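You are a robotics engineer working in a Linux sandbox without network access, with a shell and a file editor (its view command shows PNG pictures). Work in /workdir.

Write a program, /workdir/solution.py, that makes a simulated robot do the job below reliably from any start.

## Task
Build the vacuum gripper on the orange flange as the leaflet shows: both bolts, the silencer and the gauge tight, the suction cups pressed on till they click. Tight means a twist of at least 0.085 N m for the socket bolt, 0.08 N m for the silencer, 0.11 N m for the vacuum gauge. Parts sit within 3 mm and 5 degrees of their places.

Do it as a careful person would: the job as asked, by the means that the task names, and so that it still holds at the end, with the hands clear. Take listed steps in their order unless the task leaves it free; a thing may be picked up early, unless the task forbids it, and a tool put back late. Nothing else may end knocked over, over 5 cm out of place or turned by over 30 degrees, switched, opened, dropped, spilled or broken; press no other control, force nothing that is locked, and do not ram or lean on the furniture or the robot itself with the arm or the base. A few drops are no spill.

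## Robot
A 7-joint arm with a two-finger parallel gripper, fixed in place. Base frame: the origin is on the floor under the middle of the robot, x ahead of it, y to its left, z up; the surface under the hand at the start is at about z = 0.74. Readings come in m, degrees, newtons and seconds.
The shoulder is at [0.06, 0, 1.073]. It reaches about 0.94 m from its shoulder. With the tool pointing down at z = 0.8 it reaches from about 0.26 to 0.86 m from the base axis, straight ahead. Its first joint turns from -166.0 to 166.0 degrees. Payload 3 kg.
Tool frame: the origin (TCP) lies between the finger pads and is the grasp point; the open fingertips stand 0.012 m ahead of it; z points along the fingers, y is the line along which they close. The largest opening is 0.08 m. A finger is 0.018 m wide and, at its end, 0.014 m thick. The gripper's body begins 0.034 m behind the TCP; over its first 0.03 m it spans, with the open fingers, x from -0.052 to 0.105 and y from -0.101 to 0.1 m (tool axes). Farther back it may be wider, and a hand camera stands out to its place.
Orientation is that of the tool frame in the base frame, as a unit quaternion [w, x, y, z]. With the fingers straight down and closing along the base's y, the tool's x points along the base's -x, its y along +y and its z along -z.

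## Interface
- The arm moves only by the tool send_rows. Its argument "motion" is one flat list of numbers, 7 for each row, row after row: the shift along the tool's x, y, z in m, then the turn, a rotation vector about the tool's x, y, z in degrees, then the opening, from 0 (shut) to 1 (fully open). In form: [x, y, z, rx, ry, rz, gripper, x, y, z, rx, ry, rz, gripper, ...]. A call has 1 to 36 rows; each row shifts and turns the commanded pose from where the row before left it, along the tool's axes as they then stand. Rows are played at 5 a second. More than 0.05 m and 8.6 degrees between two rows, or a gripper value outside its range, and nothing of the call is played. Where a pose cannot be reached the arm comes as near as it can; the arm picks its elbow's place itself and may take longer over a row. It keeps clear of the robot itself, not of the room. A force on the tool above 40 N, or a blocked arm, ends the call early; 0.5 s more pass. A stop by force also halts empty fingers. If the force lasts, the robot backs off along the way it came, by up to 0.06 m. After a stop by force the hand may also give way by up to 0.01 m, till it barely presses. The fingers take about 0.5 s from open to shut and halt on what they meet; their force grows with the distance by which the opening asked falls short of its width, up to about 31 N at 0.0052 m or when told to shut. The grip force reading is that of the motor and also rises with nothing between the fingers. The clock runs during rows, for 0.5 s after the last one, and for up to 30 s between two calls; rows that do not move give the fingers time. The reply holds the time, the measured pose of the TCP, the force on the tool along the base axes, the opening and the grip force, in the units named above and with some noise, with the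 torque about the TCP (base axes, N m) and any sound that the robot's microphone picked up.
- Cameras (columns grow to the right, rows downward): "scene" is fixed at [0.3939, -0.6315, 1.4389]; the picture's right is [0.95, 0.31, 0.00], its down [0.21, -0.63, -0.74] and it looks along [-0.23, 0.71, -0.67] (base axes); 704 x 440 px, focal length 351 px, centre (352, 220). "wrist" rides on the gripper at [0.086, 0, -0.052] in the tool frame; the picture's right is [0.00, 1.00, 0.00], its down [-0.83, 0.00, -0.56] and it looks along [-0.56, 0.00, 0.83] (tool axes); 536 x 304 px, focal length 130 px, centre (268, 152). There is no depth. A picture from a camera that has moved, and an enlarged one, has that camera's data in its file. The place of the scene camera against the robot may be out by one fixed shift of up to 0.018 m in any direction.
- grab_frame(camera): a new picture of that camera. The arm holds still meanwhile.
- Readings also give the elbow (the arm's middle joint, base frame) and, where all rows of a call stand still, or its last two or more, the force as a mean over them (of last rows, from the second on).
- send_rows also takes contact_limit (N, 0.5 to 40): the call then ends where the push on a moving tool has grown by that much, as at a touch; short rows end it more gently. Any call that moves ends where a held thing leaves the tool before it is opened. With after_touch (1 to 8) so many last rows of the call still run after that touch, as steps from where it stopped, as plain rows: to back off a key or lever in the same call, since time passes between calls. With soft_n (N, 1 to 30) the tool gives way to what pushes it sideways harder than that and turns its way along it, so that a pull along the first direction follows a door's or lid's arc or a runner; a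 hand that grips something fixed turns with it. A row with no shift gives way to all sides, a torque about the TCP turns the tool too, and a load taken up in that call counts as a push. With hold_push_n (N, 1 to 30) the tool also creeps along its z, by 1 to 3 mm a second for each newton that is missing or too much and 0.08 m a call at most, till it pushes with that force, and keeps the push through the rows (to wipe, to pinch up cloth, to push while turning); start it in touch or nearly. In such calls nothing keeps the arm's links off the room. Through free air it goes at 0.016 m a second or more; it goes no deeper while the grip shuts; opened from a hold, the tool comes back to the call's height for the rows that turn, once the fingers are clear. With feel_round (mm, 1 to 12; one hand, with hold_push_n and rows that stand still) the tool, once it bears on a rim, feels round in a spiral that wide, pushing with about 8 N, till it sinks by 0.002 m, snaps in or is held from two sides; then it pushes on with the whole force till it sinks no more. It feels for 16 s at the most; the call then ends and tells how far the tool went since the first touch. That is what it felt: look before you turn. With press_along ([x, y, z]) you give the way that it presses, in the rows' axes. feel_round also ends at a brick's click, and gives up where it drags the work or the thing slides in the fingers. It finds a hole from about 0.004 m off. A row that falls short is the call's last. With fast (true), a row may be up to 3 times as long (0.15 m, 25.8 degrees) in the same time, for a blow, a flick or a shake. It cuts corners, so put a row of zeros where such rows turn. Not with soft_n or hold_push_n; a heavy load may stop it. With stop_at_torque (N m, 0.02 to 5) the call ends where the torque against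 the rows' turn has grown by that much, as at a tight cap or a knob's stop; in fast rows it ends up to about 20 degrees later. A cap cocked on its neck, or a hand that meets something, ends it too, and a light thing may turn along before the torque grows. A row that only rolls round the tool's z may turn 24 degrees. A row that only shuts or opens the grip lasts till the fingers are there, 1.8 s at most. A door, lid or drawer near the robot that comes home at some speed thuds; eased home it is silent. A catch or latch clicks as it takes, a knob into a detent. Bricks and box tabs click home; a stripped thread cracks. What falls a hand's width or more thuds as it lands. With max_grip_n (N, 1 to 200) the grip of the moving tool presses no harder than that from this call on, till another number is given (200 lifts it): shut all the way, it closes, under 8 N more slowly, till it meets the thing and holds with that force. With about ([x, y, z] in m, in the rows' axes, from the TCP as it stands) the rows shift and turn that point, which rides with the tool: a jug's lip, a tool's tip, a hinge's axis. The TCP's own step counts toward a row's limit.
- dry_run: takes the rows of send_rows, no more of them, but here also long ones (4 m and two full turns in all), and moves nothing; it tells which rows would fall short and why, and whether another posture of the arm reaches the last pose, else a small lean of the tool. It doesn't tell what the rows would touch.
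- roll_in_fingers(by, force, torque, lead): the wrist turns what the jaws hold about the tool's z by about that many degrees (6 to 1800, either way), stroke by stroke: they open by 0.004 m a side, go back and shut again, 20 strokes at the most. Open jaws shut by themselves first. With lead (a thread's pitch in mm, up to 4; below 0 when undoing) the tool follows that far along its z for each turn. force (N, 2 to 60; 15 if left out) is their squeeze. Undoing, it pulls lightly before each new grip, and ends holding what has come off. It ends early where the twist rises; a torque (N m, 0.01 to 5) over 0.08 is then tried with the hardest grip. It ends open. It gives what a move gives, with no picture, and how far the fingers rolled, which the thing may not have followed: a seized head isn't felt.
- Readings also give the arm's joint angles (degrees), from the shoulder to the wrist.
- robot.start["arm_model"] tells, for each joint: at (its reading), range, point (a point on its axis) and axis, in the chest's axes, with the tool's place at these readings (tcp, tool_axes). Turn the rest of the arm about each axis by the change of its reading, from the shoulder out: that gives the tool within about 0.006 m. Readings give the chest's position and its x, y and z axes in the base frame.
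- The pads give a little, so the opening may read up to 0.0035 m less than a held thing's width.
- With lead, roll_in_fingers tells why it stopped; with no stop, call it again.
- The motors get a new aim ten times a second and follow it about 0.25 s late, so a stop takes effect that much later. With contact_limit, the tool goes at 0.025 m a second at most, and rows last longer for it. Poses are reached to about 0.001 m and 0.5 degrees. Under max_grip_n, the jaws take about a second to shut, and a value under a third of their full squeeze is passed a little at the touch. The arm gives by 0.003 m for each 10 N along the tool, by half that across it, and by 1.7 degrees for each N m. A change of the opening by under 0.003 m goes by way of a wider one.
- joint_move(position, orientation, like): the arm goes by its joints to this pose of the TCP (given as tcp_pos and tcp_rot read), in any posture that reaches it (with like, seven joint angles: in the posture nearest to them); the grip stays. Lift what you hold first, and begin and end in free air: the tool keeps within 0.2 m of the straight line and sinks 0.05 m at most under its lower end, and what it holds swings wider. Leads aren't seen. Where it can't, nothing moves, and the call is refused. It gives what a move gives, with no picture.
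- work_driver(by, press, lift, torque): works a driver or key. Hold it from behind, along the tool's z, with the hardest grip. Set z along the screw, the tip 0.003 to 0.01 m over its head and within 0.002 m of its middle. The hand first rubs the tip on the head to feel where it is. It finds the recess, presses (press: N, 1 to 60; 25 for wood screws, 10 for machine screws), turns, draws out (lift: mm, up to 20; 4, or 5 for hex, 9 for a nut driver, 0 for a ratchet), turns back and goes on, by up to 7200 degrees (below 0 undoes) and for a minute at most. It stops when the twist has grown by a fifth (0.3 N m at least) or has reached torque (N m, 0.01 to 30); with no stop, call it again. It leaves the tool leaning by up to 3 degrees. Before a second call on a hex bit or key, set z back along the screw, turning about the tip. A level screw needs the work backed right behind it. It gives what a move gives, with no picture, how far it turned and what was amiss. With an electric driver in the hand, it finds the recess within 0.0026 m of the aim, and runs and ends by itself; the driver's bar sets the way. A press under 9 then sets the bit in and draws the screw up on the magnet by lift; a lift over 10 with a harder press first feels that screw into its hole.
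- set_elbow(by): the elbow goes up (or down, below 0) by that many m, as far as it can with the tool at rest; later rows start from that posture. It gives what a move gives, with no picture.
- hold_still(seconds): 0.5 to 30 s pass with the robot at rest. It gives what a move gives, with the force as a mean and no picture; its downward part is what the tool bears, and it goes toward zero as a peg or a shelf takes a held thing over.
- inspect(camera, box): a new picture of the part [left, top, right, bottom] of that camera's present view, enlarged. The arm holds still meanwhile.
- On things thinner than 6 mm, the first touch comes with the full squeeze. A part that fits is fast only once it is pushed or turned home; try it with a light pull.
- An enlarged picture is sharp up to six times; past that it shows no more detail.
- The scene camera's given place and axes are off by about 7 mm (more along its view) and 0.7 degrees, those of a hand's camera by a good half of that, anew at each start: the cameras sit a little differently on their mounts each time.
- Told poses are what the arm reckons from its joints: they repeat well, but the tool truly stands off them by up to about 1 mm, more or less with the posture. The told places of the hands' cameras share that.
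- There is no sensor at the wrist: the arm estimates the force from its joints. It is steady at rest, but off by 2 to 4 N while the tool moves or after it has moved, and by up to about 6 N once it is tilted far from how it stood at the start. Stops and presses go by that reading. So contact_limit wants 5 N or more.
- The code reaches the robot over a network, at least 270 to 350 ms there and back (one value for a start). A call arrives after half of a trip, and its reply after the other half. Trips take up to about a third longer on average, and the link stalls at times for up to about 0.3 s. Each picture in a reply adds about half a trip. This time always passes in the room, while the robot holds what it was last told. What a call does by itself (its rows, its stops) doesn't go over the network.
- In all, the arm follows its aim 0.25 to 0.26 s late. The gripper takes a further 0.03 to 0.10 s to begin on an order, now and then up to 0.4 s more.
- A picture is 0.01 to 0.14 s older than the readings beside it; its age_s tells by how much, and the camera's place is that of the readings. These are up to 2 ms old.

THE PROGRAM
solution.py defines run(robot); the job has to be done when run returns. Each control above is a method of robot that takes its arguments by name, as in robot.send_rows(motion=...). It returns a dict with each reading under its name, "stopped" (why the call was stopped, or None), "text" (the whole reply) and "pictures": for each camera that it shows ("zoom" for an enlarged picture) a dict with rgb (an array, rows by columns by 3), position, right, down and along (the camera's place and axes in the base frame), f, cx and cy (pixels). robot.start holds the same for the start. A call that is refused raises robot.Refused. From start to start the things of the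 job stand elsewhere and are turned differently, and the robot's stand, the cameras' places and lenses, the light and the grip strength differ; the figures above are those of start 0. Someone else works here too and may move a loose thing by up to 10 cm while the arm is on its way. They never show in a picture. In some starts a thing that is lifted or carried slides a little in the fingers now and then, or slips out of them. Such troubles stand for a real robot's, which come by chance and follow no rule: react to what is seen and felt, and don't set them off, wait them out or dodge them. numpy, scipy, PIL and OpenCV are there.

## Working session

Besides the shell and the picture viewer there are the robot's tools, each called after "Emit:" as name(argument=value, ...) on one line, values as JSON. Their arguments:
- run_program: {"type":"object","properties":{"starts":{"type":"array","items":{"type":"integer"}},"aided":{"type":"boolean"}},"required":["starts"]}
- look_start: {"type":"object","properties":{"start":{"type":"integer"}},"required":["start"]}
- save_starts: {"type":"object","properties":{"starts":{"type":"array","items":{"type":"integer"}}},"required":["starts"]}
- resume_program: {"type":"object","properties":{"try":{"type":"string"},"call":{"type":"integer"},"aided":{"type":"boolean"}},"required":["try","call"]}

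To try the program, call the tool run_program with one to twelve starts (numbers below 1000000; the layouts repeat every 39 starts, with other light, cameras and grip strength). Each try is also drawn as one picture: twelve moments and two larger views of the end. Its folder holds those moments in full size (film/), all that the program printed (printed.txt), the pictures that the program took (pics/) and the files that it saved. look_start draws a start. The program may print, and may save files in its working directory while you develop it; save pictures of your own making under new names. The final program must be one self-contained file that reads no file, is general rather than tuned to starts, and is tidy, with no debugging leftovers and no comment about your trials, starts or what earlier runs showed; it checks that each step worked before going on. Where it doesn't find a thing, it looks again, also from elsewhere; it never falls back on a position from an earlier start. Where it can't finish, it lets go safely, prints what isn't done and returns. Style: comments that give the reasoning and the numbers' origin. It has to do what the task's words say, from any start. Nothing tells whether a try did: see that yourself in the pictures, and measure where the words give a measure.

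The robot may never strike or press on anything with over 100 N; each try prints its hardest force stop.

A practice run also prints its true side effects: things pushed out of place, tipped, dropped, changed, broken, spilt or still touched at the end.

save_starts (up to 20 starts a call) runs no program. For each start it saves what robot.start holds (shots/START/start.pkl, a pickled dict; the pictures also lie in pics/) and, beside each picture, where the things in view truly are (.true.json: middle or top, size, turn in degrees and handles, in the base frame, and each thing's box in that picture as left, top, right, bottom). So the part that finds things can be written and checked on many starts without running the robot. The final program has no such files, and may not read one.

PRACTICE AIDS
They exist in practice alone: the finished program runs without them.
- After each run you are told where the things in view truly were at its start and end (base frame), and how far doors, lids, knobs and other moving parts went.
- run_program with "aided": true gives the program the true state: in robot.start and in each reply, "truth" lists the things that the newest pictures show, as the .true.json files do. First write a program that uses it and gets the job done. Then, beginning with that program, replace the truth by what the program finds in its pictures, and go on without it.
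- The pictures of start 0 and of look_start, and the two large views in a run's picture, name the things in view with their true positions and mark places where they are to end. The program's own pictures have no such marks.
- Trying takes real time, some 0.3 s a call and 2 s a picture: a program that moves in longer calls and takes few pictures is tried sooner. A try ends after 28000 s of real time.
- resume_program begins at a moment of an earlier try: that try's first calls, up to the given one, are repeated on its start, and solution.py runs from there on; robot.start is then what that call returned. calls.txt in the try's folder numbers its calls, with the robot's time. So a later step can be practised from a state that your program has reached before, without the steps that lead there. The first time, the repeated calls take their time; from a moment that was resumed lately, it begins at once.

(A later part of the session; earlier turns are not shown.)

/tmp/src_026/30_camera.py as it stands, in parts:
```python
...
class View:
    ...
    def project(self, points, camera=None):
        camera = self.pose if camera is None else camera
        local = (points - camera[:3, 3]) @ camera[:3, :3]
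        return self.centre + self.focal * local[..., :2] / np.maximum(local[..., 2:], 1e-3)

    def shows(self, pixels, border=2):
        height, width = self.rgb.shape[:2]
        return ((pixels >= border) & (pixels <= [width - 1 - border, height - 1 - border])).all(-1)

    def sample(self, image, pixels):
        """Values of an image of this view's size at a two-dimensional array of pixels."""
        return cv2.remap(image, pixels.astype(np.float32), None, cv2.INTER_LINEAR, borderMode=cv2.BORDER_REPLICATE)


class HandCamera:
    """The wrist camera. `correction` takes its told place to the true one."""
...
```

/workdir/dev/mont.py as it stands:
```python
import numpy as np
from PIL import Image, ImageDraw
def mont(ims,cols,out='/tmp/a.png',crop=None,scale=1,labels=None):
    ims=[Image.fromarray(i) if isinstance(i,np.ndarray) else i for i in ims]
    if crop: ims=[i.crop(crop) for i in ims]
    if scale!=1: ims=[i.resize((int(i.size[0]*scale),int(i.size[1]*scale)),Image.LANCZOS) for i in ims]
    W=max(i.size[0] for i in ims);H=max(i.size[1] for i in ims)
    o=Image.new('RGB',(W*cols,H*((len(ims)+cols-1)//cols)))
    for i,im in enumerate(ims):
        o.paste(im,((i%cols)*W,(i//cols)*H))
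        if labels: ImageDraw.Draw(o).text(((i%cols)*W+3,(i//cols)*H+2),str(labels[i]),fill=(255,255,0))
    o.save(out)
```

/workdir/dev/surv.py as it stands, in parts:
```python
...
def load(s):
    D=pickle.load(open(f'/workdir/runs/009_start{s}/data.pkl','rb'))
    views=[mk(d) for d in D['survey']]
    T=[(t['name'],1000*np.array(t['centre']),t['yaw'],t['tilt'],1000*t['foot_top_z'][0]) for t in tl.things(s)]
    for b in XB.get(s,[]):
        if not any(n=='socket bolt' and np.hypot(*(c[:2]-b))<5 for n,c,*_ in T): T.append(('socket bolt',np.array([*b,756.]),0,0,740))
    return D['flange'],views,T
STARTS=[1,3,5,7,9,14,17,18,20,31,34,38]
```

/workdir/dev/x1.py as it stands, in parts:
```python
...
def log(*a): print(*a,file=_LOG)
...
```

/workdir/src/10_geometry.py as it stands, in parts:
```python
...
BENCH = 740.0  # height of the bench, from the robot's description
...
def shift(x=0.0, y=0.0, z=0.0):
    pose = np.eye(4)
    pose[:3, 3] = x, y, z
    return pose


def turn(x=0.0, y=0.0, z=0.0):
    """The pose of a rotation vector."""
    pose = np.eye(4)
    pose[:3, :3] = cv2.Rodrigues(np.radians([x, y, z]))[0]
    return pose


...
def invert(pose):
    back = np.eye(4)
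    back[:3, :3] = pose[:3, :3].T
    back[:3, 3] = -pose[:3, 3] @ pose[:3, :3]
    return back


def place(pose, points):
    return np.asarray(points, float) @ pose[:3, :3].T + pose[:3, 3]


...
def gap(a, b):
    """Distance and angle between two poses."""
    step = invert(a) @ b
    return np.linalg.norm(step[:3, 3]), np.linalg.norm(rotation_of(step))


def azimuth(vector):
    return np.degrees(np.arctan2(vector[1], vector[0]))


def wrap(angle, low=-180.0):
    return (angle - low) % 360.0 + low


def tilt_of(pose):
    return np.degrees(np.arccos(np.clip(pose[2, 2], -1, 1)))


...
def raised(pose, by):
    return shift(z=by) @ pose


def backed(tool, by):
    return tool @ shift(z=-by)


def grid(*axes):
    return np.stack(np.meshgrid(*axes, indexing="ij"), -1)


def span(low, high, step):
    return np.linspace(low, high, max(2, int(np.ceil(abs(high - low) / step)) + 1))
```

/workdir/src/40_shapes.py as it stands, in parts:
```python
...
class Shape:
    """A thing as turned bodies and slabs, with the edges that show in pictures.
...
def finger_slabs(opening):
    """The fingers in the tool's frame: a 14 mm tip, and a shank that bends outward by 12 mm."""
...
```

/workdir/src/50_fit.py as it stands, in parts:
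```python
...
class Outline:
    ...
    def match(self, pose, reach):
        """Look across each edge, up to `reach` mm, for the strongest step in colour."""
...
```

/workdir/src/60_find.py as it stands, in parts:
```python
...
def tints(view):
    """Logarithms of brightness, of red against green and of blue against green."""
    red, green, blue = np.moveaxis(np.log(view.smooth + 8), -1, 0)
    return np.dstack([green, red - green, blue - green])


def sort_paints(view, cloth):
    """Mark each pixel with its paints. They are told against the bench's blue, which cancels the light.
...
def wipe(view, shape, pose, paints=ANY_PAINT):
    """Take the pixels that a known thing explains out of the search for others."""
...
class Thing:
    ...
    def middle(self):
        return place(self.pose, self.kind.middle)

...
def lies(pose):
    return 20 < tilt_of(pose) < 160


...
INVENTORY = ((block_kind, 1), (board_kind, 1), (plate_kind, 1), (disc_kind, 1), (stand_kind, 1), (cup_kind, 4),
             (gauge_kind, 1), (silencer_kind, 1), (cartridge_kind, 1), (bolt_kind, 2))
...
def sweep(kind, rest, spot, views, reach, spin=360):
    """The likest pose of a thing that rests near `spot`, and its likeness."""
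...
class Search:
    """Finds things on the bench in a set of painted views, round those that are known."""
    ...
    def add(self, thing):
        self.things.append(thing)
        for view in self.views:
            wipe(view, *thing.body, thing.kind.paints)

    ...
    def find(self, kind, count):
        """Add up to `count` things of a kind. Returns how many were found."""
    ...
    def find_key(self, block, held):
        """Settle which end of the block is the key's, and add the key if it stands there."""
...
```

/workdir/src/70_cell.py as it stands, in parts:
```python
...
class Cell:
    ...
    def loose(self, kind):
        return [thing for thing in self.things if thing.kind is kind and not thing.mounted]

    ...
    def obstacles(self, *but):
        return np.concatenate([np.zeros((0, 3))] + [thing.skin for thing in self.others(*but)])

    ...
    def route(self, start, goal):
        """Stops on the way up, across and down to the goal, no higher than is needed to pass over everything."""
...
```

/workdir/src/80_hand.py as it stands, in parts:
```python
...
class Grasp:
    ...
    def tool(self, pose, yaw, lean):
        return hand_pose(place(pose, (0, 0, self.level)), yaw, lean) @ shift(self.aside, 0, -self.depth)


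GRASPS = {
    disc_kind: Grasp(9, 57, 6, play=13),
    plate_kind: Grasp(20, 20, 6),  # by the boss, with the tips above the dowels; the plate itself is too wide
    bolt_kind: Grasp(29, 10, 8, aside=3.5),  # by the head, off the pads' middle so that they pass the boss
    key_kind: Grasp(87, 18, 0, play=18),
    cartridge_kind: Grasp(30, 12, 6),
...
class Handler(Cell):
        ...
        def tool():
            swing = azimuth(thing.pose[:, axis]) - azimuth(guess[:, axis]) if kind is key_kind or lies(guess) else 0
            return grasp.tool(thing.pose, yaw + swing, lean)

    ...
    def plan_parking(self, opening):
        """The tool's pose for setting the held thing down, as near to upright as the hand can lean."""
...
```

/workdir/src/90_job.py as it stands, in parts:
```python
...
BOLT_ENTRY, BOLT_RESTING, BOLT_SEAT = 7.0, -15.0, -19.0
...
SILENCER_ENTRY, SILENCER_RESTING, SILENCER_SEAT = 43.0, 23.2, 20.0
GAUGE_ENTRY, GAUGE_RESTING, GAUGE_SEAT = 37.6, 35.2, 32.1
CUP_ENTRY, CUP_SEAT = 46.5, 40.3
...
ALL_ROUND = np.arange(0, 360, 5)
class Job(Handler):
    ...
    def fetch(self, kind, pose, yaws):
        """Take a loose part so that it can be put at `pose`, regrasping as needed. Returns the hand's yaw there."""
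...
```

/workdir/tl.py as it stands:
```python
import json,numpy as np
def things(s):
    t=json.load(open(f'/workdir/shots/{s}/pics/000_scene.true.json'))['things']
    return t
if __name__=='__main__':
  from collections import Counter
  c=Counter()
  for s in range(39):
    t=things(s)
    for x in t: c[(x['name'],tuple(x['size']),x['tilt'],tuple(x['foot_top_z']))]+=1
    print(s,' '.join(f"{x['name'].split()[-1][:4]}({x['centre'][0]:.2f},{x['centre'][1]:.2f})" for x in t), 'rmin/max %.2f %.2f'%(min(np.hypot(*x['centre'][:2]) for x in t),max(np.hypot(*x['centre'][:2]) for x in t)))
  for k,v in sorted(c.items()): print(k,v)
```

```bash
cd /workdir; cat dev/dbg.py dev/x1.py; cat dev/off.py dev/t2.py dev/t3.py dev/shp.py dev/surv.py dev/t1.py dev/ed.py
```

```text
import pickle, time as _time
from PIL import Image as _Image
DBG=[]
def dump(name,obj): pickle.dump(obj,open(name+'.pkl','wb'))
def overlay(fit,name=None):
    ims=[]
    for o in fit.outlines:
        im=cv2.resize(o.view.rgb,None,fx=2,fy=2,interpolation=cv2.INTER_CUBIC)
        for a,g in zip(o.drawn(fit.pose)[0],o.borne_out(fit.pose)):
            cv2.circle(im,(int(round((a[0]*2+.5)*16)),int(round((a[1]*2+.5)*16))),16,(255,255,0) if g else (255,0,255),-1,cv2.LINE_AA,4)
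        ims.append(im)
    if name: _Image.fromarray(np.hstack(ims)).save(name+'.jpg',quality=88)
    return ims
import inspect as _inspect, os as _os
np.set_printoptions(suppress=True,precision=2,linewidth=200)
N=[0]; QUIET=[False]; _LOG=open('log.txt','w',buffering=1)
def log(*a): print(*a,file=_LOG)
_fit0=Fit.__init__
def _fit(self,shape,*a,**k):
    _fit0(self,shape,*a,**k)
    fr=_inspect.currentframe().f_back
    names=[]
    while fr and len(names)<3: names.append(fr.f_code.co_name); fr=fr.f_back
    if any(n in('settle','calibrate','find_flange') for n in names): return
    tag=[n for n in names if not n.startswith('<')][0]
    nm=[k for k,v in globals().items() if v is shape]
    N[0]+=1; overlay(self,f'o{N[0]:03d}_{tag}'); log(f' o{N[0]}',tag,*nm[:1],f'{self.support:.2f}',self.change.round(2))
Fit.__init__=_fit
CALLS=[0]
def txt(r):
    L=[l for l in r['text'].split('\n') if not l.startswith(('joint angles','elbow','chest','t:','tcp_rot','truth','joints allow','stopped in row'))]
    log('    ','; '.join(L)[:600])
_call0=Arm.call
def _call(self,name,**k):
    r=_call0(self,name,**k)
    extra={a:b for a,b in k.items() if a!='motion'}
    keys=set(r)-{'t','tcp_pos','tcp_rot','wrist_force','moment','width','grasp_force','joint angles','elbow','chest position','chest axes','stopped','text','pictures','mean force','truth',"joints allow a turn about the tool's z of"}; keys={k for k in keys if not k.startswith('stopped in')}
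    if name not in('send_rows','hold_still') or (extra and 'max_grip_n' not in extra and 'seconds' not in extra) or r['stopped'] or keys:
        log(f"  t={r['t']}",name,extra,'STOP:'+r['stopped'][:60] if r['stopped'] else ''); txt(r)
    return r
Arm.call=_call
_h0=Arm.home_in
def _h(self,goal,back,point=(0,0,0),within=.35):
    t=self.reply['t']; _h0(self,goal,back,point,within); log('  home_in',(place(self.pose,point)-place(goal,point)).round(2),f"{self.reply['t']-t:.1f}s")
Arm.home_in=_h
def snap(c,t,spread=(.5,.5,3,1,1,0)):
    v=c.look_at(t.body)
    f=Fit(t.kind.shape,t.pose,[v],spread,c.near(t,t.middle)); return f
def shot(c,name,*bodies):
    _Image.fromarray(c.look_at(*bodies).rgb).save(name+'.jpg')

import traceback as _tb
class _Proxy:
    def __init__(s,r): s.r=r; s.start=r.start; s.Refused=r.Refused
    def __getattr__(s,n):
        f=getattr(s.r,n)
        def g(**k):
            CALLS[0]+=1
            return f(**k)
        return g
def _nm(x): return x.kind.name if isinstance(x,Thing) else x.name if isinstance(x,Kind) else ''
def _trace(cls,name,show=None):
    f=getattr(cls,name)
    def g(self,*a,**k):
        log(f"> {name} {' '.join(filter(None,map(_nm,a)))} t={self.arm.reply['t']:.0f} call={CALLS[0]}",*(show(self,*a) if show else ()))
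        return f(self,*a,**k)
    setattr(cls,name,g)
_trace(Handler,'pick',lambda s,t,p:(t.middle.round(0),f'tilt {tilt_of(t.pose):.0f} yaw {p[1]:.0f} lean {p[2]} depth {p[0].depth}'+' ROUGH'*p[0].rough))
for _n in ('put_down','bring','let_go'): _trace(Handler,_n)
for _n in ('recover','make_room'): _trace(Job,_n)
_s0=Cell.survey
def _s(self,*a,**k):
    log(f"> survey t={self.arm.reply['t']:.0f}"); _s0(self,*a,**k); N[0]+=1
    if self.search:
        ims=[]
        for v in self.search.views:
            im=v.rgb.copy()
            for t in self.things:
                if t is self.held: continue
                p=v.project(t.middle); cv2.circle(im,(int(p[0]),int(p[1])),10,(255,255,0),1); cv2.putText(im,t.kind.name.split()[-1][:4],(int(p[0])+10,int(p[1])),0,.45,(255,255,0),1)
            ims.append(im)
        ims+=[ims[0]*0]*(len(ims)%2)
        _Image.fromarray(np.vstack([np.hstack(ims[i:i+2]) for i in range(0,len(ims),2)])).save(f'o{N[0]:03d}_survey.jpg',quality=85)
    for t in self.things:
        if not t.mounted: log('    ',t.kind.name,t.middle.round(0),f'tilt {tilt_of(t.pose):.0f}',f"{getattr(t,'merit',0):.2f}")
Cell.survey=_s
_ho=Job.height_over
def _hov(self,b,t,h):
    r=_ho(self,b,t,h); log('  height',t.kind.name,r and round(r,2),'want',(invert(b.pose)@t.pose)[2,3].round(1)); return r
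Job.height_over=_hov
_tw=Job.twist_home
def _twh(self,o):
    t=self.arm.reply['t']; r=_tw(self,o); log('  twist borne',round(r,2),f"{self.arm.reply['t']-t:.0f}s"); return r
Job.twist_home=_twh
_T0=Trouble.__init__
def _T(self,*a):
    _T0(self,*a); log('!! TROUBLE',*a,[f.name for f in _tb.extract_stack()[:-1] if not f.name.startswith(('_','g','<'))][-4:])
Trouble.__init__=_T
def store(c,name):
    st=c.arm.robot.start
    K=lambda t:None if t is None else c.things.index(t)
    d={k:v for k,v in c.__dict__.items() if k not in('arm','camera','things','search','flange','held','plate','grasp')}
    dump(name,dict(corr=c.camera.correction,things=[(t.kind.name,t.pose,t.mounted,{k:v for k,v in t.__dict__.items() if k not in('kind','pose','mounted')}) for t in c.things],d=d,
        model={k:st[k] for k in ('arm_model','chest position')},aim=c.arm.aim,opening=c.arm.opening,held=K(c.held),plate=K(c.plate),grasp=c.grasp and c.grasp.__dict__,calls=CALLS[0],step=STEP[0],
        area=c.search and np.packbits(c.search.area)))
STEP=[0]; STOP=[99]
_a0=Job.attempt
def _a(self,name,step,given):
    STEP[0]=[n for n,_,_ in self.steps()].index(name)
    if STEP[0]<FIRST[0]: return True
    if STEP[0]>=STOP[0]: return False
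    log(f"==== {STEP[0]} {name} t={self.arm.reply['t']:.0f} call={CALLS[0]}",np.round(self.arm.reply['joint angles'])); store(self,f'state{STEP[0]:02d}')
    return _a0(self,name,step,given)
Job.attempt=_a
FIRST=[0]
def restore(robot,blob):
    import base64,zlib
    S=pickle.loads(zlib.decompress(base64.b64decode(blob)))
    CALLS[0]=S['calls']; r=robot.hold_still(seconds=.5)
    robot.start={**r,**S['model']}
    c=Job(robot); c.camera.correction=S['corr']; c.arm.aim=S['aim']; c.arm.opening=S['opening']; c.__dict__.update(S['d'])
    K={k.name:k for k in list(globals().values()) if isinstance(k,Kind)}
    for n,p,m,e in S['things']:
        t=Thing(K[n],p,m); t.__dict__.update(e); c.things.append(t)
    c.flange=c.things[0]
    for k in('held','plate'): setattr(c,k,None if S[k] is None else c.things[S[k]])
    if S['grasp']: c.grasp=Grasp(0,0,0); c.grasp.__dict__.update(S['grasp'])
    if S['area'] is not None:
        c.search=Search.__new__(Search); c.search.ground=place(c.flange.pose if c.bench is None else c.bench, grid(span(-600, 700, 3.), span(-400, 450, 3.), [-50])[:, :, 0])
        sh=c.search.ground.shape[:2]; c.search.area=np.unpackbits(S['area'])[:sh[0]*sh[1]].reshape(sh)>0
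    FIRST[0]=S['step']
    if c.bench is None: c.bench=c.flange.pose
    return c
def run(robot):
    robot=_Proxy(robot)
    try:
        c=restore(robot,BLOB) if 'BLOB' in globals() else Job(robot)
        globals().get('experiment',Job.work)(c)
        log('END t=',c.arm.reply['t'])
    except Exception:
        log(_tb.format_exc()); print(_tb.format_exc()[-600:])
import pickle,glob,sys,time
sys.path[:0]=['/workdir/dev','/workdir']
from mont import mont
exec(''.join(open(f).read() for f in sorted(glob.glob('/workdir/src/*.py')))+open('/workdir/dev/dbg.py').read())
np.set_printoptions(suppress=True,linewidth=200,precision=2)
def mk(d,corr=None):
    v=View.__new__(View); v.__dict__.update(d); v.smooth=cv2.GaussianBlur(v.rgb.astype(np.float32),(0,0),.7)
    if corr is not None: v.pose=v.told@corr
    return v
KINDS={k.name:k for k in list(globals().values()) if isinstance(k,Kind)}
def load(run,step):
    d=glob.glob(f'/workdir/runs/{run}*')[0]; S=pickle.load(open(f'{d}/state{step:02d}.pkl','rb'))
    class R: start={**pickle.load(open('/workdir/shots/0/start.pkl','rb')),**S['model']}
    c=Job(R); c.camera.correction=S['corr']; c.arm.aim=c.arm.pose=S['aim']; c.arm.opening=c.arm.width=S['opening']; c.__dict__.update(S['d'])
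    for n,p,m,e in S['things']:
        t=Thing(KINDS[n],p,m); t.__dict__.update(e); c.things.append(t)
    c.flange=c.things[0]
    for k in('held','plate'): setattr(c,k,None if S[k] is None else c.things[S[k]])
    if S['grasp']: c.grasp=Grasp(0,0,0); c.grasp.__dict__.update(S['grasp'])
    if S['area'] is not None:
        c.search=Search.__new__(Search); c.search.ground=place(c.flange.pose, grid(span(-600, 700, 3.), span(-400, 450, 3.), [-50])[:, :, 0])
        sh=c.search.ground.shape[:2]; c.search.area=np.unpackbits(S['area'])[:sh[0]*sh[1]].reshape(sh)>0
    return c
exec(open('/workdir/dev/off.py').read())
import tl,json
K={k.name:k for k in list(globals().values()) if isinstance(k,Kind)}
def world(s):
    class R: start=pickle.load(open(f'/workdir/shots/{s}/start.pkl','rb'))
    j=Job(R); T={}
    for cam in('scene','wrist'):
        for t in json.load(open(f'/workdir/shots/{s}/pics/000_{cam}.true.json'))['things']: T[(t['name'],tuple(t['centre']))]=t
    for t in T.values():
        if t['name'] not in K or t['name']=='leaflet': continue
        k=K[t['name']]; c=1000*np.array(t['centre'])
        j.things.append(Thing(k,shift(c[0],c[1],1000*t['foot_top_z'][0])@turn(z=t['yaw'])@k.rests[1 if t['tilt']>90 else 0]))
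    return j
if __name__=='__main__':
  for lean in (0,10,20,30,35,40,45):
    j=world(0); print(lean,max(r for r in range(700,950,2) if j.arm.posture(hand_pose((60+r,0,766),0,lean))),end='; ')
  print()
  for s in range(39):
    j=world(s); out=[]
    for t in j.things:
        if t.kind in GRASPS:
            p=j.plan_grasp(t)
            if not p or p[2]: out.append(f"{t.kind.name.split()[-1][:5]}{'^' if tilt_of(t.pose)>90 else ''}@{np.linalg.norm((t.middle-j.arm.shoulder)[:2]):.0f}:{p and p[2]}")
    print(s,*out,end=' | ')
exec(open('/workdir/dev/t2.py').read().split("if __name__")[0])
import sys
def full(s):
    j=world(s)
    T={t['name']:t for cam in('scene','wrist') for t in json.load(open(f'/workdir/shots/{s}/pics/000_{cam}.true.json'))['things']}
    if 'gauge stand' not in T: return None
    g=1000*np.array(T['gauge stand']['centre'])
    F=shift(g[0],g[1],790)@turn(z=T['gauge stand']['yaw'])
    F=F@shift(125.2,-75.3,0)
    j.flange=Thing(flange_kind,F,True); j.things.insert(0,j.flange)
    if 'leaflet' in T:
        c=1000*np.array(T['leaflet']['centre']); j.things.append(Thing(leaflet_kind,shift(*c)@turn(z=T['leaflet']['yaw'])@turn(x=-34)@shift(z=-159),True))
    return j
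if __name__=='__main__':
  for s in range(39):
    j=full(s)
    if not j: print(s,'?'); continue
    F=j.flange.pose; P=raised(F,14); j.things=[t for t in j.things if t.kind not in GRASPS or t.kind is key_kind]
    j.things+=[Thing(disc_kind,F,True),Thing(plate_kind,P,True)]
    out=[]
    for kind,seat in [(bolt_kind,(x,y,BOLT_RESTING)) for x,y in BOLT_PLACES]+[(cartridge_kind,(0,0,7)),(silencer_kind,(0,0,SILENCER_RESTING)),(gauge_kind,(45,0,GAUGE_RESTING))]+[(cup_kind,(x,y,CUP_SEAT)) for x,y in STEM_PLACES]:
        t=Thing(kind,P@shift(*seat),True); grip=invert(GRASPS[kind].tool(np.eye(4),0,0))
        y=j.plan_placing(t,grip,t.pose,ALL_ROUND)
        out.append(f"{wrap(y[0]-azimuth(F[:,0])):.0f}:{j.room(holding(grip,t.pose,y[0]),GRASPS[kind].opening-2,j.obstacles()):.0f}" if y else 'NONE'); j.things.append(t)
    print(s,F[:2,3].round(),round(azimuth(F[:,0])),*out)
exec(open('/workdir/dev/off.py').read())
import re,json,os
from PIL import Image
def pic(d,n,corr):
    j=json.load(open(f'{d}/pics/{n}.json')); p={k:np.array(v) if isinstance(v,list) else v for k,v in j.items()}
    p['rgb']=np.array(Image.open(f'{d}/pics/{n}.png').convert('RGB')); return View(p,corr)
def picks(name,runs='02[2-9]',tilt='0'):
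    out=[]
    for d in sorted(glob.glob(f'/workdir/runs/{runs}*')):
        if not os.path.exists(d+'/state02.pkl'): continue
        corr=pickle.load(open(d+'/state02.pkl','rb'))['corr']; zs=sorted(int(f.split('/')[-1].split('_')[0]) for f in glob.glob(d+'/pics/*_zoom.json'))
        cs=[int(l.split()[0]) for l in open(d+'/calls.txt') if 'inspect' in l]
        for l in open(d+'/log.txt'):
            m=re.match(rf'> pick {name} t=\d+ call=(\d+) \[(.*)\] tilt {tilt} ',l)
            if m:
                ns=[z for z,c in zip(zs,cs) if c>int(m[1])][:3]; vs=[pic(d,f'{z:03d}_zoom',corr) for z in ns]
                for v in vs: v.tool=v.told@invert(HandCamera.MOUNT); v.screens=[(hand_shape(GRASPS[KINDS[name]].opening),v.tool)]
                out.append((np.array(m[2].split(),float),vs))
    return out
def refine(name,make,p0,fixed=(),n=8,tilt='0'):
    k=KINDS[name]; P=picks(name,tilt=tilt)[:n]; p=dict(p0); poses=[]
    for mid,vs in P:
        poses.append(shift(*mid)@k.rests[0 if tilt=='0' else 1]@shift()); poses[-1][2,3]+=mid[2]-place(poses[-1],k.middle)[2]
    keys=[a for a in p if a not in fixed]
    for it in range(6):
        S=make(**p); rows=[];res=[];ws=[];sup=[];fits=[]
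        for i,(mid,vs) in enumerate(P):
            f=Fit(S,poses[i],vs,(2,2,1,0,0,0)); poses[i]=f.pose; sup.append(f.support); fits.append(f)
            for o in f.outlines:
                eye=place(invert(f.pose),o.view.pose[:3,3]); pts=S.edges(eye)[0]
                idx=cKDTree(pts).query(o.points)[1]; r0=o.misses(f.pose)/o.scale; J=np.zeros((len(r0),len(keys)+3*len(P))); keep=o.points
                for c,a in enumerate(keys):
                    q=make(**{**p,a:p[a]+.001}).edges(eye)[0]
                    if len(q)==len(pts): o.points=q[idx]; J[:,c]=(o.misses(f.pose)/o.scale-r0)/.001; o.points=keep
                for c in range(3): J[:,len(keys)+3*i+c]=(o.misses(shift(*np.eye(3)[c]*.01)@f.pose)/o.scale-r0)/.01
                rows.append(J);res.append(r0);ws.append(o.weights/(1+(r0/.25)**2))
        J,r,w=np.concatenate(rows),np.concatenate(res),np.concatenate(ws)
        d=-np.linalg.solve(J.T*w@J+np.eye(J.shape[1])*.5,J.T*w@r)
        for c,a in enumerate(keys): p[a]+=d[c]
    print(name,{a:round(float(b),2) for a,b in p.items()},'support',np.round(sup,2),'z',[round(x[2,3],1) for x in poses])
    return fits
def show(fits,n=2):
    ims=[]
    for f in fits[:n]:
        row=[]
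        for o,im in zip(f.outlines,overlay(f)):
            c=o.drawn(f.pose)[0].mean(0)*2; x=int(np.clip(c[0]-240,0,1072-480)); y=int(np.clip(c[1]-240,0,608-480)); row.append(np.clip(im[y:y+480,x:x+480]*1.4,0,255).astype(np.uint8))
        ims.append(np.hstack(row))
    Image.fromarray(np.vstack(ims)).save('/tmp/a.png')
exec(open('/workdir/dev/off.py').read())
import tl
XB={1:[(524,208)],5:[(292,466)],7:[(641,287),(470,251)],14:[(443,582),(555,267)],17:[(493,524),(321,369)],18:[(745,443),(838,398)],20:[(443,318),(529,562)],31:[(864,-3),(582,-50)],34:[(529,488),(598,414)],38:[(371,-36),(519,396)]}
def load(s):
    D=pickle.load(open(f'/workdir/runs/009_start{s}/data.pkl','rb'))
    views=[mk(d) for d in D['survey']]
    T=[(t['name'],1000*np.array(t['centre']),t['yaw'],t['tilt'],1000*t['foot_top_z'][0]) for t in tl.things(s)]
    for b in XB.get(s,[]):
        if not any(n=='socket bolt' and np.hypot(*(c[:2]-b))<5 for n,c,*_ in T): T.append(('socket bolt',np.array([*b,756.]),0,0,740))
    return D['flange'],views,T
STARTS=[1,3,5,7,9,14,17,18,20,31,34,38]
exec(open('/workdir/dev/surv.py').read())
ims=[]
for s in [int(a) for a in sys.argv[1:]] or STARTS:
    F,views,T=load(s); t0=time.time()
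    v=views[1]; px=v.project(place(F,grid(span(-200,300,10),span(-200,150,10),[-50])[:,:,0]))
    cloth=np.median(v.sample(tints(v),px)[v.shows(px)],0)
    for v in views:
        sort_paints(v,cloth); wipe(v,Shape(slabs=finger_slabs(80)),v.told@invert(HandCamera.MOUNT))
    S=Search(views,F,[Thing(flange_kind,F)])
    pose,l=sweep(leaflet_kind,turn(x=-34),F@shift(0,220,-50),views,100,60)
    out=[] and [f'leaf {l:.2f} {(invert(F)@pose)[:2,3].round(0)} {azimuth((invert(F)@pose)[:,0]):.0f}']
    S.add(Thing(leaflet_kind,pose))
    for kind,n in INVENTORY:
        S.find(kind,n)
        got=[t for t in S.things if t.kind is kind]
        rest=[m for m,t in S.guesses if all(np.linalg.norm(t.middle-g.middle)>15 for g in got)]
        txt=''
        for t in got:
            c=[(np.linalg.norm(c[:2]-t.middle[:2]),tilt,yaw) for nm,c,yaw,tilt,z in T if nm==kind.name]
            d,tilt,yaw=min(c) if c else (0,0,0)
            alt=[m for m,g in S.guesses if np.linalg.norm(t.middle-g.middle)<15 and abs(tilt_of(g.pose)-tilt_of(t.pose))>5]
            bad=d>2.5 or abs(tilt-tilt_of(t.pose))>5 or (kind.spin and abs(wrap((azimuth(t.pose[:,0])-yaw)*4))>8)
            txt+=f" {t.merit:.2f}"+(f"/{max(alt):.2f}" if alt and kind in (gauge_kind,) else '')+(f"!!({d:.0f},{tilt_of(t.pose):.0f},{azimuth(t.pose[:,0])-yaw:.0f})" if bad else '')
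        out.append(kind.name.split()[-1][:4]+txt+(' MISSING' if len(got)<n else '')+(f' x{max(rest):.2f}' if rest else ''))
    print(s,f'{time.time()-t0:.0f}s',' | '.join(out))
    im=views[1].rgb.copy()
    for t in S.things:
        for p in views[1].project(t.skin[::3]): cv2.circle(im,(int(p[0]),int(p[1])),0,(255,0,255))
    ims.append(im)
mont(ims[:4],2,scale=.75)
def sub(f,a,b,n=1):
    s=open(f).read(); assert s.count(a)>=1,(f,a); open(f,'w').write(s.replace(a,b) if n==0 else s.replace(a,b,n))
def between(f,a,b,new):
    s=open(f).read(); i=s.index(a); j=s.index(b,i) if b else len(s); open(f,'w').write(s[:i]+new+s[j:])
A,C,S,F,D,L,H,J=[f'/workdir/src/{n}.py' for n in('20_arm','30_camera','40_shapes','50_fit','60_find','70_cell','80_hand','90_job')]
```

```bash
cd /workdir; cat > dev/t1.py <<'E'
exec(open('/workdir/dev/surv.py').read())
for s in [int(a) for a in sys.argv[1:]] or STARTS:
    F,views,T=load(s); t0=time.time()
    v=views[1]; px=v.project(place(F,grid(span(-200,300,10),span(-200,150,10),[-50])[:,:,0]))
    cloth=np.median(v.sample(tints(v),px)[v.shows(px)],0)
    for v in views:
        sort_paints(v,cloth); wipe(v,Shape(slabs=finger_slabs(80)),v.told@invert(HandCamera.MOUNT))
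    S=Search(views,F,[Thing(flange_kind,F)])
    pose,l=sweep(leaflet_kind,turn(x=-34),F@shift(0,220,-50),views,100,60)
    out=[]
    S.add(Thing(leaflet_kind,pose))
    for kind,n in INVENTORY:
        S.find(kind,n)
        got=[t for t in S.things if t.kind is kind]
        if kind is block_kind and got:
            p0=got[0].pose; S.find_key(got[0],True); p1=got[0].pose; S.find_key(got[0],False); out.append(f'held:{gap(p1,got[0].pose)[1]:.0f}')
            got+=[t for t in S.things if t.kind is key_kind]
        txt=''
        for t in got:
            c=[(np.linalg.norm(c[:2]-t.middle[:2]),tilt,yaw) for nm,c,yaw,tilt,z in T if nm==t.kind.name]
            d,tilt,yaw=min(c) if c else (0,0,0)
            bad=d>2.5 or abs(tilt-tilt_of(t.pose))>5 or (kind.spin and abs(wrap((azimuth(t.pose[:,0])-yaw)*4))>8)
            txt+=f" {getattr(t,'merit',0):.2f}"+(f"!!({d:.0f},{tilt_of(t.pose):.0f},{azimuth(t.pose[:,0])-yaw:.0f})" if bad else '')
        out.append(kind.name.split()[-1][:4]+txt+(' MISSING' if len(got)<n else ''))
    print(s,f'{time.time()-t0:.0f}s',' | '.join(out))
E
time python3 dev/t1.py
```

```text
1 7s held:0 | bloc 1.03 0.00 | boar 1.07 | plat 1.04 | disc 0.82 | stan 1.19 | cup 1.16 1.13 1.12 1.07 | gaug 0.87 | sile 1.24 | cart 0.96 | bolt 1.18!!(104,0,0) 1.06
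3 6s held:0 | bloc 1.24!!(0,0,-135) 0.00!!(0,0,-135) | boar 1.24!!(0,0,-135) | plat 1.08 | disc 0.89 | stan 1.24 | cup 1.19 1.05 1.05 1.03 | gaug 0.90 | sile 1.24 | cart 1.21 | bolt 1.03 1.01
5 7s held:0 | bloc 1.03 0.00 | boar 1.26 | plat 1.07 | disc 0.95 | stan 1.24 | cup 1.18 1.15 1.09 1.04 | gaug 0.82 | sile 1.21 | cart 1.21 | bolt 1.19 1.12
7 6s held:0 | bloc 1.01 0.00 | boar 1.21 | plat 1.09!!(3,0,-0) | disc 1.03 | stan 1.24 | cup 1.17 1.08 1.01 1.00 | gaug 0.85 | sile 1.23 | cart 1.00 | bolt 1.20 1.16
9 7s held:0 | bloc 1.21!!(0,0,-107) 0.00 | boar 1.24 | plat 1.06 | disc 0.85 | stan 1.24 | cup 1.20 1.18 1.15 1.05 | gaug 0.86 | sile 1.23 | cart 1.22 | bolt 1.19 1.15
14 5s held:0 | bloc 1.22!!(0,0,-33) 0.00!!(0,0,-33) | boar 1.24!!(0,0,-45) | plat 1.05 | disc 0.95 | stan 1.24 | cup 1.21 1.19 1.15 1.11 | gaug 0.83 | sile 1.19 | cart 1.07 | bolt 1.22 1.21
17 5s held:0 | bloc 1.22 0.00 | boar 1.26 | plat 1.05 | disc 0.91 | stan 1.24 | cup 1.22 1.14 1.08 1.00 | gaug 0.83 | sile 1.22 | cart 1.21 | bolt 1.20 1.20
18 7s held:0 | bloc 1.01!!(0,0,-53) 0.00!!(0,0,-55) | boar 1.25 | plat 1.07 | disc 0.90 | stan 1.24 | cup 1.18 1.12 1.03 1.03 | gaug 0.86 | sile 1.24 | cart 1.21 | bolt 1.19 1.02
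20 6s held:0 | bloc 1.09 0.00 | boar 1.01 | plat 0.99 | disc 0.77 | stan 1.20 | cup 1.01 0.95 0.86 0.76 | gaug 0.78 | sile 1.17 | cart 1.01 | bolt 1.11 0.74
31 6s held:0 | bloc 1.22!!(0,0,-95) 0.00 | boar 1.26 | plat 1.06 | disc 0.92 | stan 1.23 | cup 1.23 1.13 1.11 1.01 | gaug 0.97 | sile 1.20 | cart 1.21 | bolt 1.21 1.18
34 7s held:0 | bloc 1.16 0.00!!(1,0,-3) | boar 1.17 | plat 1.06 | disc 0.89 | stan 1.24 | cup 1.20 1.19 1.13 1.03 | gaug 0.84 | sile 1.23 | cart 0.97 | bolt 1.22 1.19
38 6s held:0 | bloc 1.23 0.00 | boar 1.26 | plat 1.06 | disc 0.89 | stan 1.23 | cup 1.22 1.02 0.99 0.97 | gaug 0.80 | sile 1.21 | cart 1.14 | bolt 1.20 1.18
real	1m14.774s
user	1m13.177s
sys	0m1.300s
```

```bash
cd /workdir; time python3 dev/t2.py
```

```text
0 796; 10 828; 20 854; 30 874; 35 882; 40 886; 45 888; 
0 silen@656:20 | 1 silen@814:10 | 2 | 3 cup^@784:10 | 4 cup@821:10 | 5 cup^@655:10 | 6 cup@800:10 cup^@719:10 | 7 plate@834:20 silen@804:10 | 8 | 9 plate@884:-40 bolt@805:10 | 10 | 11 cup@799:10 | 12 | 13 gauge@798:10 cup@811:10 | 14 cup@834:20 cup^@752:10 | 15 plate@860:30 | 16 bolt@610:10 | 17 cup^@635:10 | 18 plate@806:10 silen@868:30 | 19 | 20 cup^@498:10 | 21 | 22 plate@852:20 cartr@813:10 cup@833:20 | 23 | 24 | 25 silen@817:10 | 26 cartr@743:10 silen@801:10 | 27 plate@803:10 bolt@837:20 key@820:-10 | 28 bolt@837:20 gauge@809:10 cup@813:10 | 29 | 30 cup@708:10 cup@828:20 | 31 cup@858:30 | 32 | 33 gauge@798:10 | 34 cartr@454:10 silen@287:10 | 35 cup@854:20 cup@829:20 | 36 | 37 plate@824:10 silen@834:20 gauge@829:10 | 38 cup@273:20 | 
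real	1m32.116s
user	1m30.430s
sys	0m1.680s
```

```bash
cd /workdir; cat > dev/t4.py <<'E'
exec(open('/workdir/dev/off.py').read())
import copy
# random toppling of each kind in real saved states: how often is there a plan, and can it be parked?
rng=np.random.default_rng(int(sys.argv[1]) if len(sys.argv)>1 else 0)
runs=['026_start6','026_start7','026_start8','026_start10','026_start12','026_start15']
STEP={bolt_kind:4,cartridge_kind:9,silencer_kind:10,gauge_kind:11,cup_kind:12}
def simulate(c,kind,pose,yaws):
    trail=[]
    def pick(thing,plan):
        g,yaw,lean=plan; tool=g.tool(thing.pose,yaw,lean)
        c.route(c.arm.aim,backed(tool,60))
        c.held,c.grip,c.grasp,c.lean=thing,invert(tool)@thing.pose,g,lean; c.first_grip=c.grip
        c.arm.aim=c.arm.pose=raised(tool,35); c.arm.opening=c.arm.width=g.width
        trail.append(f"{thing.kind.name.split()[-1][:4]}{tilt_of(thing.pose):.0f}/{lean}{'R'*g.rough}")
    def put_down():
        opening=max(c.grasp.opening,GRASPS[c.held.kind].opening); tool=c.plan_parking(opening); c.route(c.arm.aim,raised(tool,35))
        t=c.held; p=tool@c.grip; c.held=None; c.arm.aim=c.arm.pose=raised(tool,50)
        tl=tilt_of(p); rest=min(t.kind.rests,key=lambda r:abs(tilt_of(r)-tl)+(100 if 20<tl<160 and not lies(r) else 0))
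        t.pose=shift(*place(p,t.kind.middle)[:2],BENCH)@turn(z=azimuth(p[:,2])-90)@rest
        trail.append(f'>{tl:.0f}')
    c.pick,c.put_down=pick,put_down
    try: c.fetch(kind,pose,yaws); trail.append('ok')
    except Trouble as e: trail.append('FAIL '+str(e))
    return trail
for kind,step in STEP.items():
  for rest in kind.rests[1:]:
    for k in range(4):
        run=runs[rng.integers(len(runs))]; c=load(run,step); t0=time.time()
        L=c.loose(kind); t=L[rng.integers(len(L))]
        for o in L:
            if o is not t: c.things.remove(o)
        for _ in range(100):
            a=rng.uniform(0,2*np.pi); p=shift(*(t.middle[:2]+rng.uniform(30,100)*np.array([np.cos(a),np.sin(a)])),BENCH)@turn(z=rng.uniform(0,360))@rest
            if cKDTree(c.obstacles(t)).query(place(p,kind.skin))[0].min()>8 and cKDTree(c.obstacles(t)[:,:2]).query(place(p,kind.skin)[:,:2])[0].min()>3: break
        t.pose=p; P=c.plate.pose
        seat={bolt_kind:(19,0,BOLT_RESTING),cartridge_kind:(0,0,7),silencer_kind:(0,0,SILENCER_RESTING),gauge_kind:(45,0,GAUGE_RESTING),cup_kind:(70,28,CUP_SEAT)}[kind]
        yaws=azimuth(P[:,0])+span(-10,10,5) if kind is bolt_kind else ALL_ROUND
        r=np.linalg.norm((t.middle-c.arm.shoulder)[:2])
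        print(run[4:],f'r={r:.0f}',*simulate(c,kind,P@shift(*seat),yaws),f'{time.time()-t0:.0f}s',flush=True)
E
time python3 dev/t4.py
```

```text
start15 r=510 FAIL the hand cannot get at the socket bolt 14s
start7 r=518 FAIL the hand cannot get at the socket bolt 4s
start10 r=745 FAIL the hand cannot get at the socket bolt 12s
start8 r=439 FAIL the hand cannot get at the socket bolt 15s
start6 r=753 FAIL the hand cannot get at the socket bolt 22s
start8 r=634 bolt86/0 >86 bolt86/50 >0 bolt0/0 ok 0s
start7 r=462 bolt86/0 >86 bolt86/50 >0 bolt0/0 ok 0s
start8 r=314 bolt86/10 >86 bolt86/50 >0 bolt0/0 ok 0s
start15 r=709 cart180/10 >180 cart180/50 >180 cart180/50 >180 cart180/50 >180 cart180/50 >180 cart180/50 >180 cart180/50 >180 cart180/50 >180 cart180/50 >180 cart180/50 >180 cart180/50 >180 cart180/50 FAIL no way was found to hold the ejector cartridge upright 9s
start6 r=591 cart180/-20 >180 cart180/50 >180 cart180/50 >180 cart180/50 >180 cart180/50 >180 cart180/50 >180 cart180/50 >180 cart180/50 >180 cart180/50 >180 cart180/50 >180 cart180/50 >180 cart180/50 FAIL no way was found to hold the ejector cartridge upright 10s
start15 r=660 cart180/10 >180 cart180/50 >180 cart180/50 >180 cart180/50 >180 cart180/50 >180 cart180/50 >180 cart180/50 >180 cart180/50 >180 cart180/50 >180 cart180/50 >180 cart180/50 >180 cart180/50 FAIL no way was found to hold the ejector cartridge upright 9s
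start12 r=492 cart180/45 >180 cart180/50 >180 cart180/50 >180 cart180/50 >180 cart180/50 >180 cart180/50 >180 cart180/50 >180 cart180/50 >180 cart180/50 >180 cart180/50 >180 cart180/50 >180 cart180/50 FAIL no way was found to hold the ejector cartridge upright 7s
start15 r=595 cart90/0R >90 cart90/0 >90 cart90/0 >90 cart90/0 >90 cart90/0 >90 cart90/0 >90 cart90/0 >90 cart90/0 >90 cart90/0 >90 cart90/0 >90 cart90/0 >90 cart90/0 FAIL no way was found to hold the ejector cartridge upright 2s
start7 r=471 cart90/0 >90 cart90/50 >0 cart0/0 ok 1s
start6 r=712 cart90/-20R >90 cart90/50 >0 cart0/0 ok 5s
start12 r=499 cart90/0 >90 cart90/0 >90 cart90/0 >90 cart90/0 >90 cart90/0 >90 cart90/0 >90 cart90/0 >90 cart90/0 >90 cart90/0 >90 cart90/0 >90 cart90/0 >90 cart90/0 FAIL no way was found to hold the ejector cartridge upright 1s
start8 r=485 sile180/10 >180 sile180/50 >180 sile180/50 >180 sile180/50 >180 sile180/50 >180 sile180/50 >180 sile180/50 >180 sile180/50 >180 sile180/50 >180 sile180/50 >180 sile180/50 >180 sile180/50 FAIL no way was found to hold the silencer upright 9s
start6 r=450 sile180/50 >180 sile180/50 >180 sile180/50 >180 sile180/50 >180 sile180/50 >180 sile180/50 >180 sile180/50 >180 sile180/50 >180 sile180/50 >180 sile180/50 >180 sile180/50 >180 sile180/50 FAIL no way was found to hold the silencer upright 7s
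start12 r=491 sile180/-10 >180 sile180/50 >180 sile180/50 >180 sile180/50 >180 sile180/50 >180 sile180/50 >180 sile180/50 >180 sile180/50 >180 sile180/50 >180 sile180/50 >180 sile180/50 >180 sile180/50 FAIL no way was found to hold the silencer upright 9s
start12 r=448 sile180/10 >180 sile180/50 >180 sile180/50 >180 sile180/50 >180 sile180/50 >180 sile180/50 >180 sile180/50 >180 sile180/50 >180 sile180/50 >180 sile180/50 >180 sile180/50 >180 sile180/50 FAIL no way was found to hold the silencer upright 9s
start8 r=517 sile90/0 >90 sile90/50 >90 sile90/50 >90 sile90/50 >90 sile90/50 >90 sile90/50 >90 sile90/50 >90 sile90/50 >90 sile90/50 >90 sile90/50 >90 sile90/50 >90 sile90/50 FAIL no way was found to hold the silencer upright 24s
start7 r=840 sile90/20R >90 sile90/0 >90 sile90/0 >90 sile90/0 >90 sile90/0 >90 sile90/0 >90 sile90/0 >90 sile90/0 >90 sile90/0 >90 sile90/0 >90 sile90/0 >90 sile90/0 FAIL no way was found to hold the silencer upright 8s
start7 r=804 sile90/-10 >90 sile90/0 >90 sile90/0 >90 sile90/0 >90 sile90/0 >90 sile90/0 >90 sile90/0 >90 sile90/0 >90 sile90/0 >90 sile90/0 >90 sile90/0 >90 sile90/0 FAIL no way was found to hold the silencer upright 2s
start10 r=619 sile90/0 >90 sile90/0 >90 sile90/0 >90 sile90/0 >90 sile90/0 >90 sile90/0 >90 sile90/0 >90 sile90/0 >90 sile90/0 >90 sile90/0 >90 sile90/0 >90 sile90/0 FAIL no way was found to hold the silencer upright 1s
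start12 r=611 gaug180/45 >180 gaug180/50 >180 gaug180/50 >180 gaug180/50 >180 gaug180/50 >180 gaug180/50 >180 gaug180/50 >180 gaug180/50 >180 gaug180/50 >180 gaug180/50 >180 gaug180/50 >180 gaug180/50 FAIL no way was found to hold the vacuum gauge upright 8s
start8 r=521 gaug180/20 >180 gaug180/50 >180 gaug180/50 >180 gaug180/50 >180 gaug180/50 >180 gaug180/50 >180 gaug180/50 >180 gaug180/50 >180 gaug180/50 >180 gaug180/50 >180 gaug180/50 >180 gaug180/50 FAIL no way was found to hold the vacuum gauge upright 10s
start6 r=577 gaug180/0 >180 gaug180/50 >180 gaug180/50 >180 gaug180/50 >180 gaug180/50 >180 gaug180/50 >180 gaug180/50 >180 gaug180/50 >180 gaug180/50 >180 gaug180/50 >180 gaug180/50 >180 gaug180/50 FAIL no way was found to hold the vacuum gauge upright 7s
start15 r=676 gaug180/20 >180 gaug180/50 >180 gaug180/50 >180 gaug180/50 >180 gaug180/50 >180 gaug180/50 >180 gaug180/50 >180 gaug180/50 >180 gaug180/50 >180 gaug180/50 >180 gaug180/50 >180 gaug180/50 FAIL no way was found to hold the vacuum gauge upright 12s
start6 r=523 gaug90/56 >0 gaug0/0 ok 0s
start7 r=781 gaug90/0 >90 gaug90/0 >90 gaug90/0 >90 gaug90/0 >90 gaug90/0 >90 gaug90/0 >90 gaug90/0 >90 gaug90/0 >90 gaug90/0 >90 gaug90/0 >90 gaug90/0 >90 gaug90/0 FAIL no way was found to hold the vacuum gauge upright 2s
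start7 r=834 gaug90/20R >90 gaug90/50 >90 gaug90/0 >90 gaug90/0 >90 gaug90/0 >90 gaug90/0 >90 gaug90/0 >90 gaug90/0 >90 gaug90/0 >90 gaug90/0 >90 gaug90/0 >90 gaug90/0 FAIL no way was found to hold the vacuum gauge upright 8s
start12 r=577 gaug90/0 >90 gaug90/50 >0 gaug0/0 ok 1s
start12 r=608 gaug55/40 ok 0s
start10 r=692 gaug55/0R >55 gaug55/30 ok 2s
start12 r=584 gaug55/40 ok 0s
start15 r=635 gaug55/20 >90 gaug90/0 >90 gaug90/0 >90 gaug90/0 >90 gaug90/0 >90 gaug90/0 >90 gaug90/0 >90 gaug90/0 >90 gaug90/0 >90 gaug90/0 >90 gaug90/0 >90 gaug90/0 FAIL no way was found to hold the vacuum gauge upright 2s
start10 r=496 cup180/-10 >180 cup180/56 >92 cup79/40 >0 cup0/0 ok 3s
start15 r=696 cup180/10 >180 cup180/56 >92 cup79/40 >0 cup0/0 ok 2s
start15 r=516 cup180/10 >180 cup180/50 >100 cup79/40 >0 cup0/0 ok 2s
start15 r=509 cup180/10 >180 cup180/56 >92 cup79/40 >0 cup0/0 ok 2s
start6 r=784 cup79/0 >79 cup79/0 >79 cup79/45 >0 cup0/0 ok 1s
start6 r=705 cup79/0 >79 cup79/0 >79 cup79/45 >0 cup0/0 ok 1s
start6 r=620 cup79/20R >79 cup79/40 >0 cup0/0 ok 4s
start10 r=412 cup79/40 >0 cup0/0 ok 1s
start12 r=659 cup67/0 >79 cup79/45 >0 cup0/0 ok 1s
start6 r=720 cup67/30 >0 cup0/0 ok 1s
start15 r=756 cup67/30 >0 cup0/0 ok 1s
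start8 r=372 cup67/0 >79 cup79/50 ok 1s
real	4m9.060s
user	4m5.689s
sys	0m2.045s
```

```bash
cd /workdir; for d in runs/022* runs/02[345]* runs/026*; do python3 - $d <<'P'
import sys,re,numpy as np
d=sys.argv[1]
try: L=open(d+'/log.txt').read().split('\n')
except: sys.exit()
S=[];cur=None;last=None;out=[]
for l in L:
    if l.startswith('> survey'): cur=[];S.append((cur,last))
    m=re.match(r'     ([a-z ]+) \[(.*)\] tilt (\d+)',l)
    if m and cur is not None: cur.append((m[1],np.array(m[2].split(),float),int(m[3])))
    if l.startswith('!!'): last=l[11:60]
    if l.startswith('> put_down'): last='put_down'
for (a,_),(b,why) in zip(S,S[1:]):
    for n,p,t in b:
        c=[(np.linalg.norm(p-q),tt,q) for m,q,tt in a if m==n]
        if c and min(c,key=lambda x:x[0])[0]>8 and why!='put_down':
            dd,tt,q=min(c,key=lambda x:x[0]); out.append(f'{n} {q} t{tt} -> {p} t{t} d={dd:.0f}')
print(d[5:],*out,sep='\n   ')
P
done
```

```text
022_start0
022_start2
022_start3
022_start4
   suction cup [550. 608. 752.] t0 -> [322. 531. 753.] t0 d=241
   silencer [591. 505. 754.] t0 -> [424. 404. 754.] t0 d=195
   ejector cartridge [461. 598. 758.] t0 -> [681. 149. 758.] t0 d=500
022_start5
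023_start0
024_start0
025_start0
026_start1
   suction cup [548. 519. 753.] t0 -> [179. 605. 752.] t0 d=379
   vacuum gauge [407. 367. 754.] t0 -> [398. 443. 751.] t55 d=77
026_start10
026_start11
   ejector cartridge [605. 364. 758.] t0 -> [154. 603. 759.] t0 d=510
   socket bolt [605. 163. 755.] t0 -> [288. 476. 744.] t86 d=446
026_start12
   suction cup [665. 195. 755.] t0 -> [604. 116. 754.] t180 d=100
026_start13
   suction cup [389. 558. 753.] t0 -> [264. 523. 753.] t0 d=130
026_start14
   vacuum gauge [722. 429. 754.] t0 -> [730. 354. 751.] t55 d=75
026_start15
026_start4
   suction cup [617. 560. 754.] t0 -> [645. 611. 753.] t180 d=58
026_start5
026_start6
026_start7
   adapter disc [290. 574. 747.] t0 -> [245. 609. 747.] t0 d=57
026_start8
```

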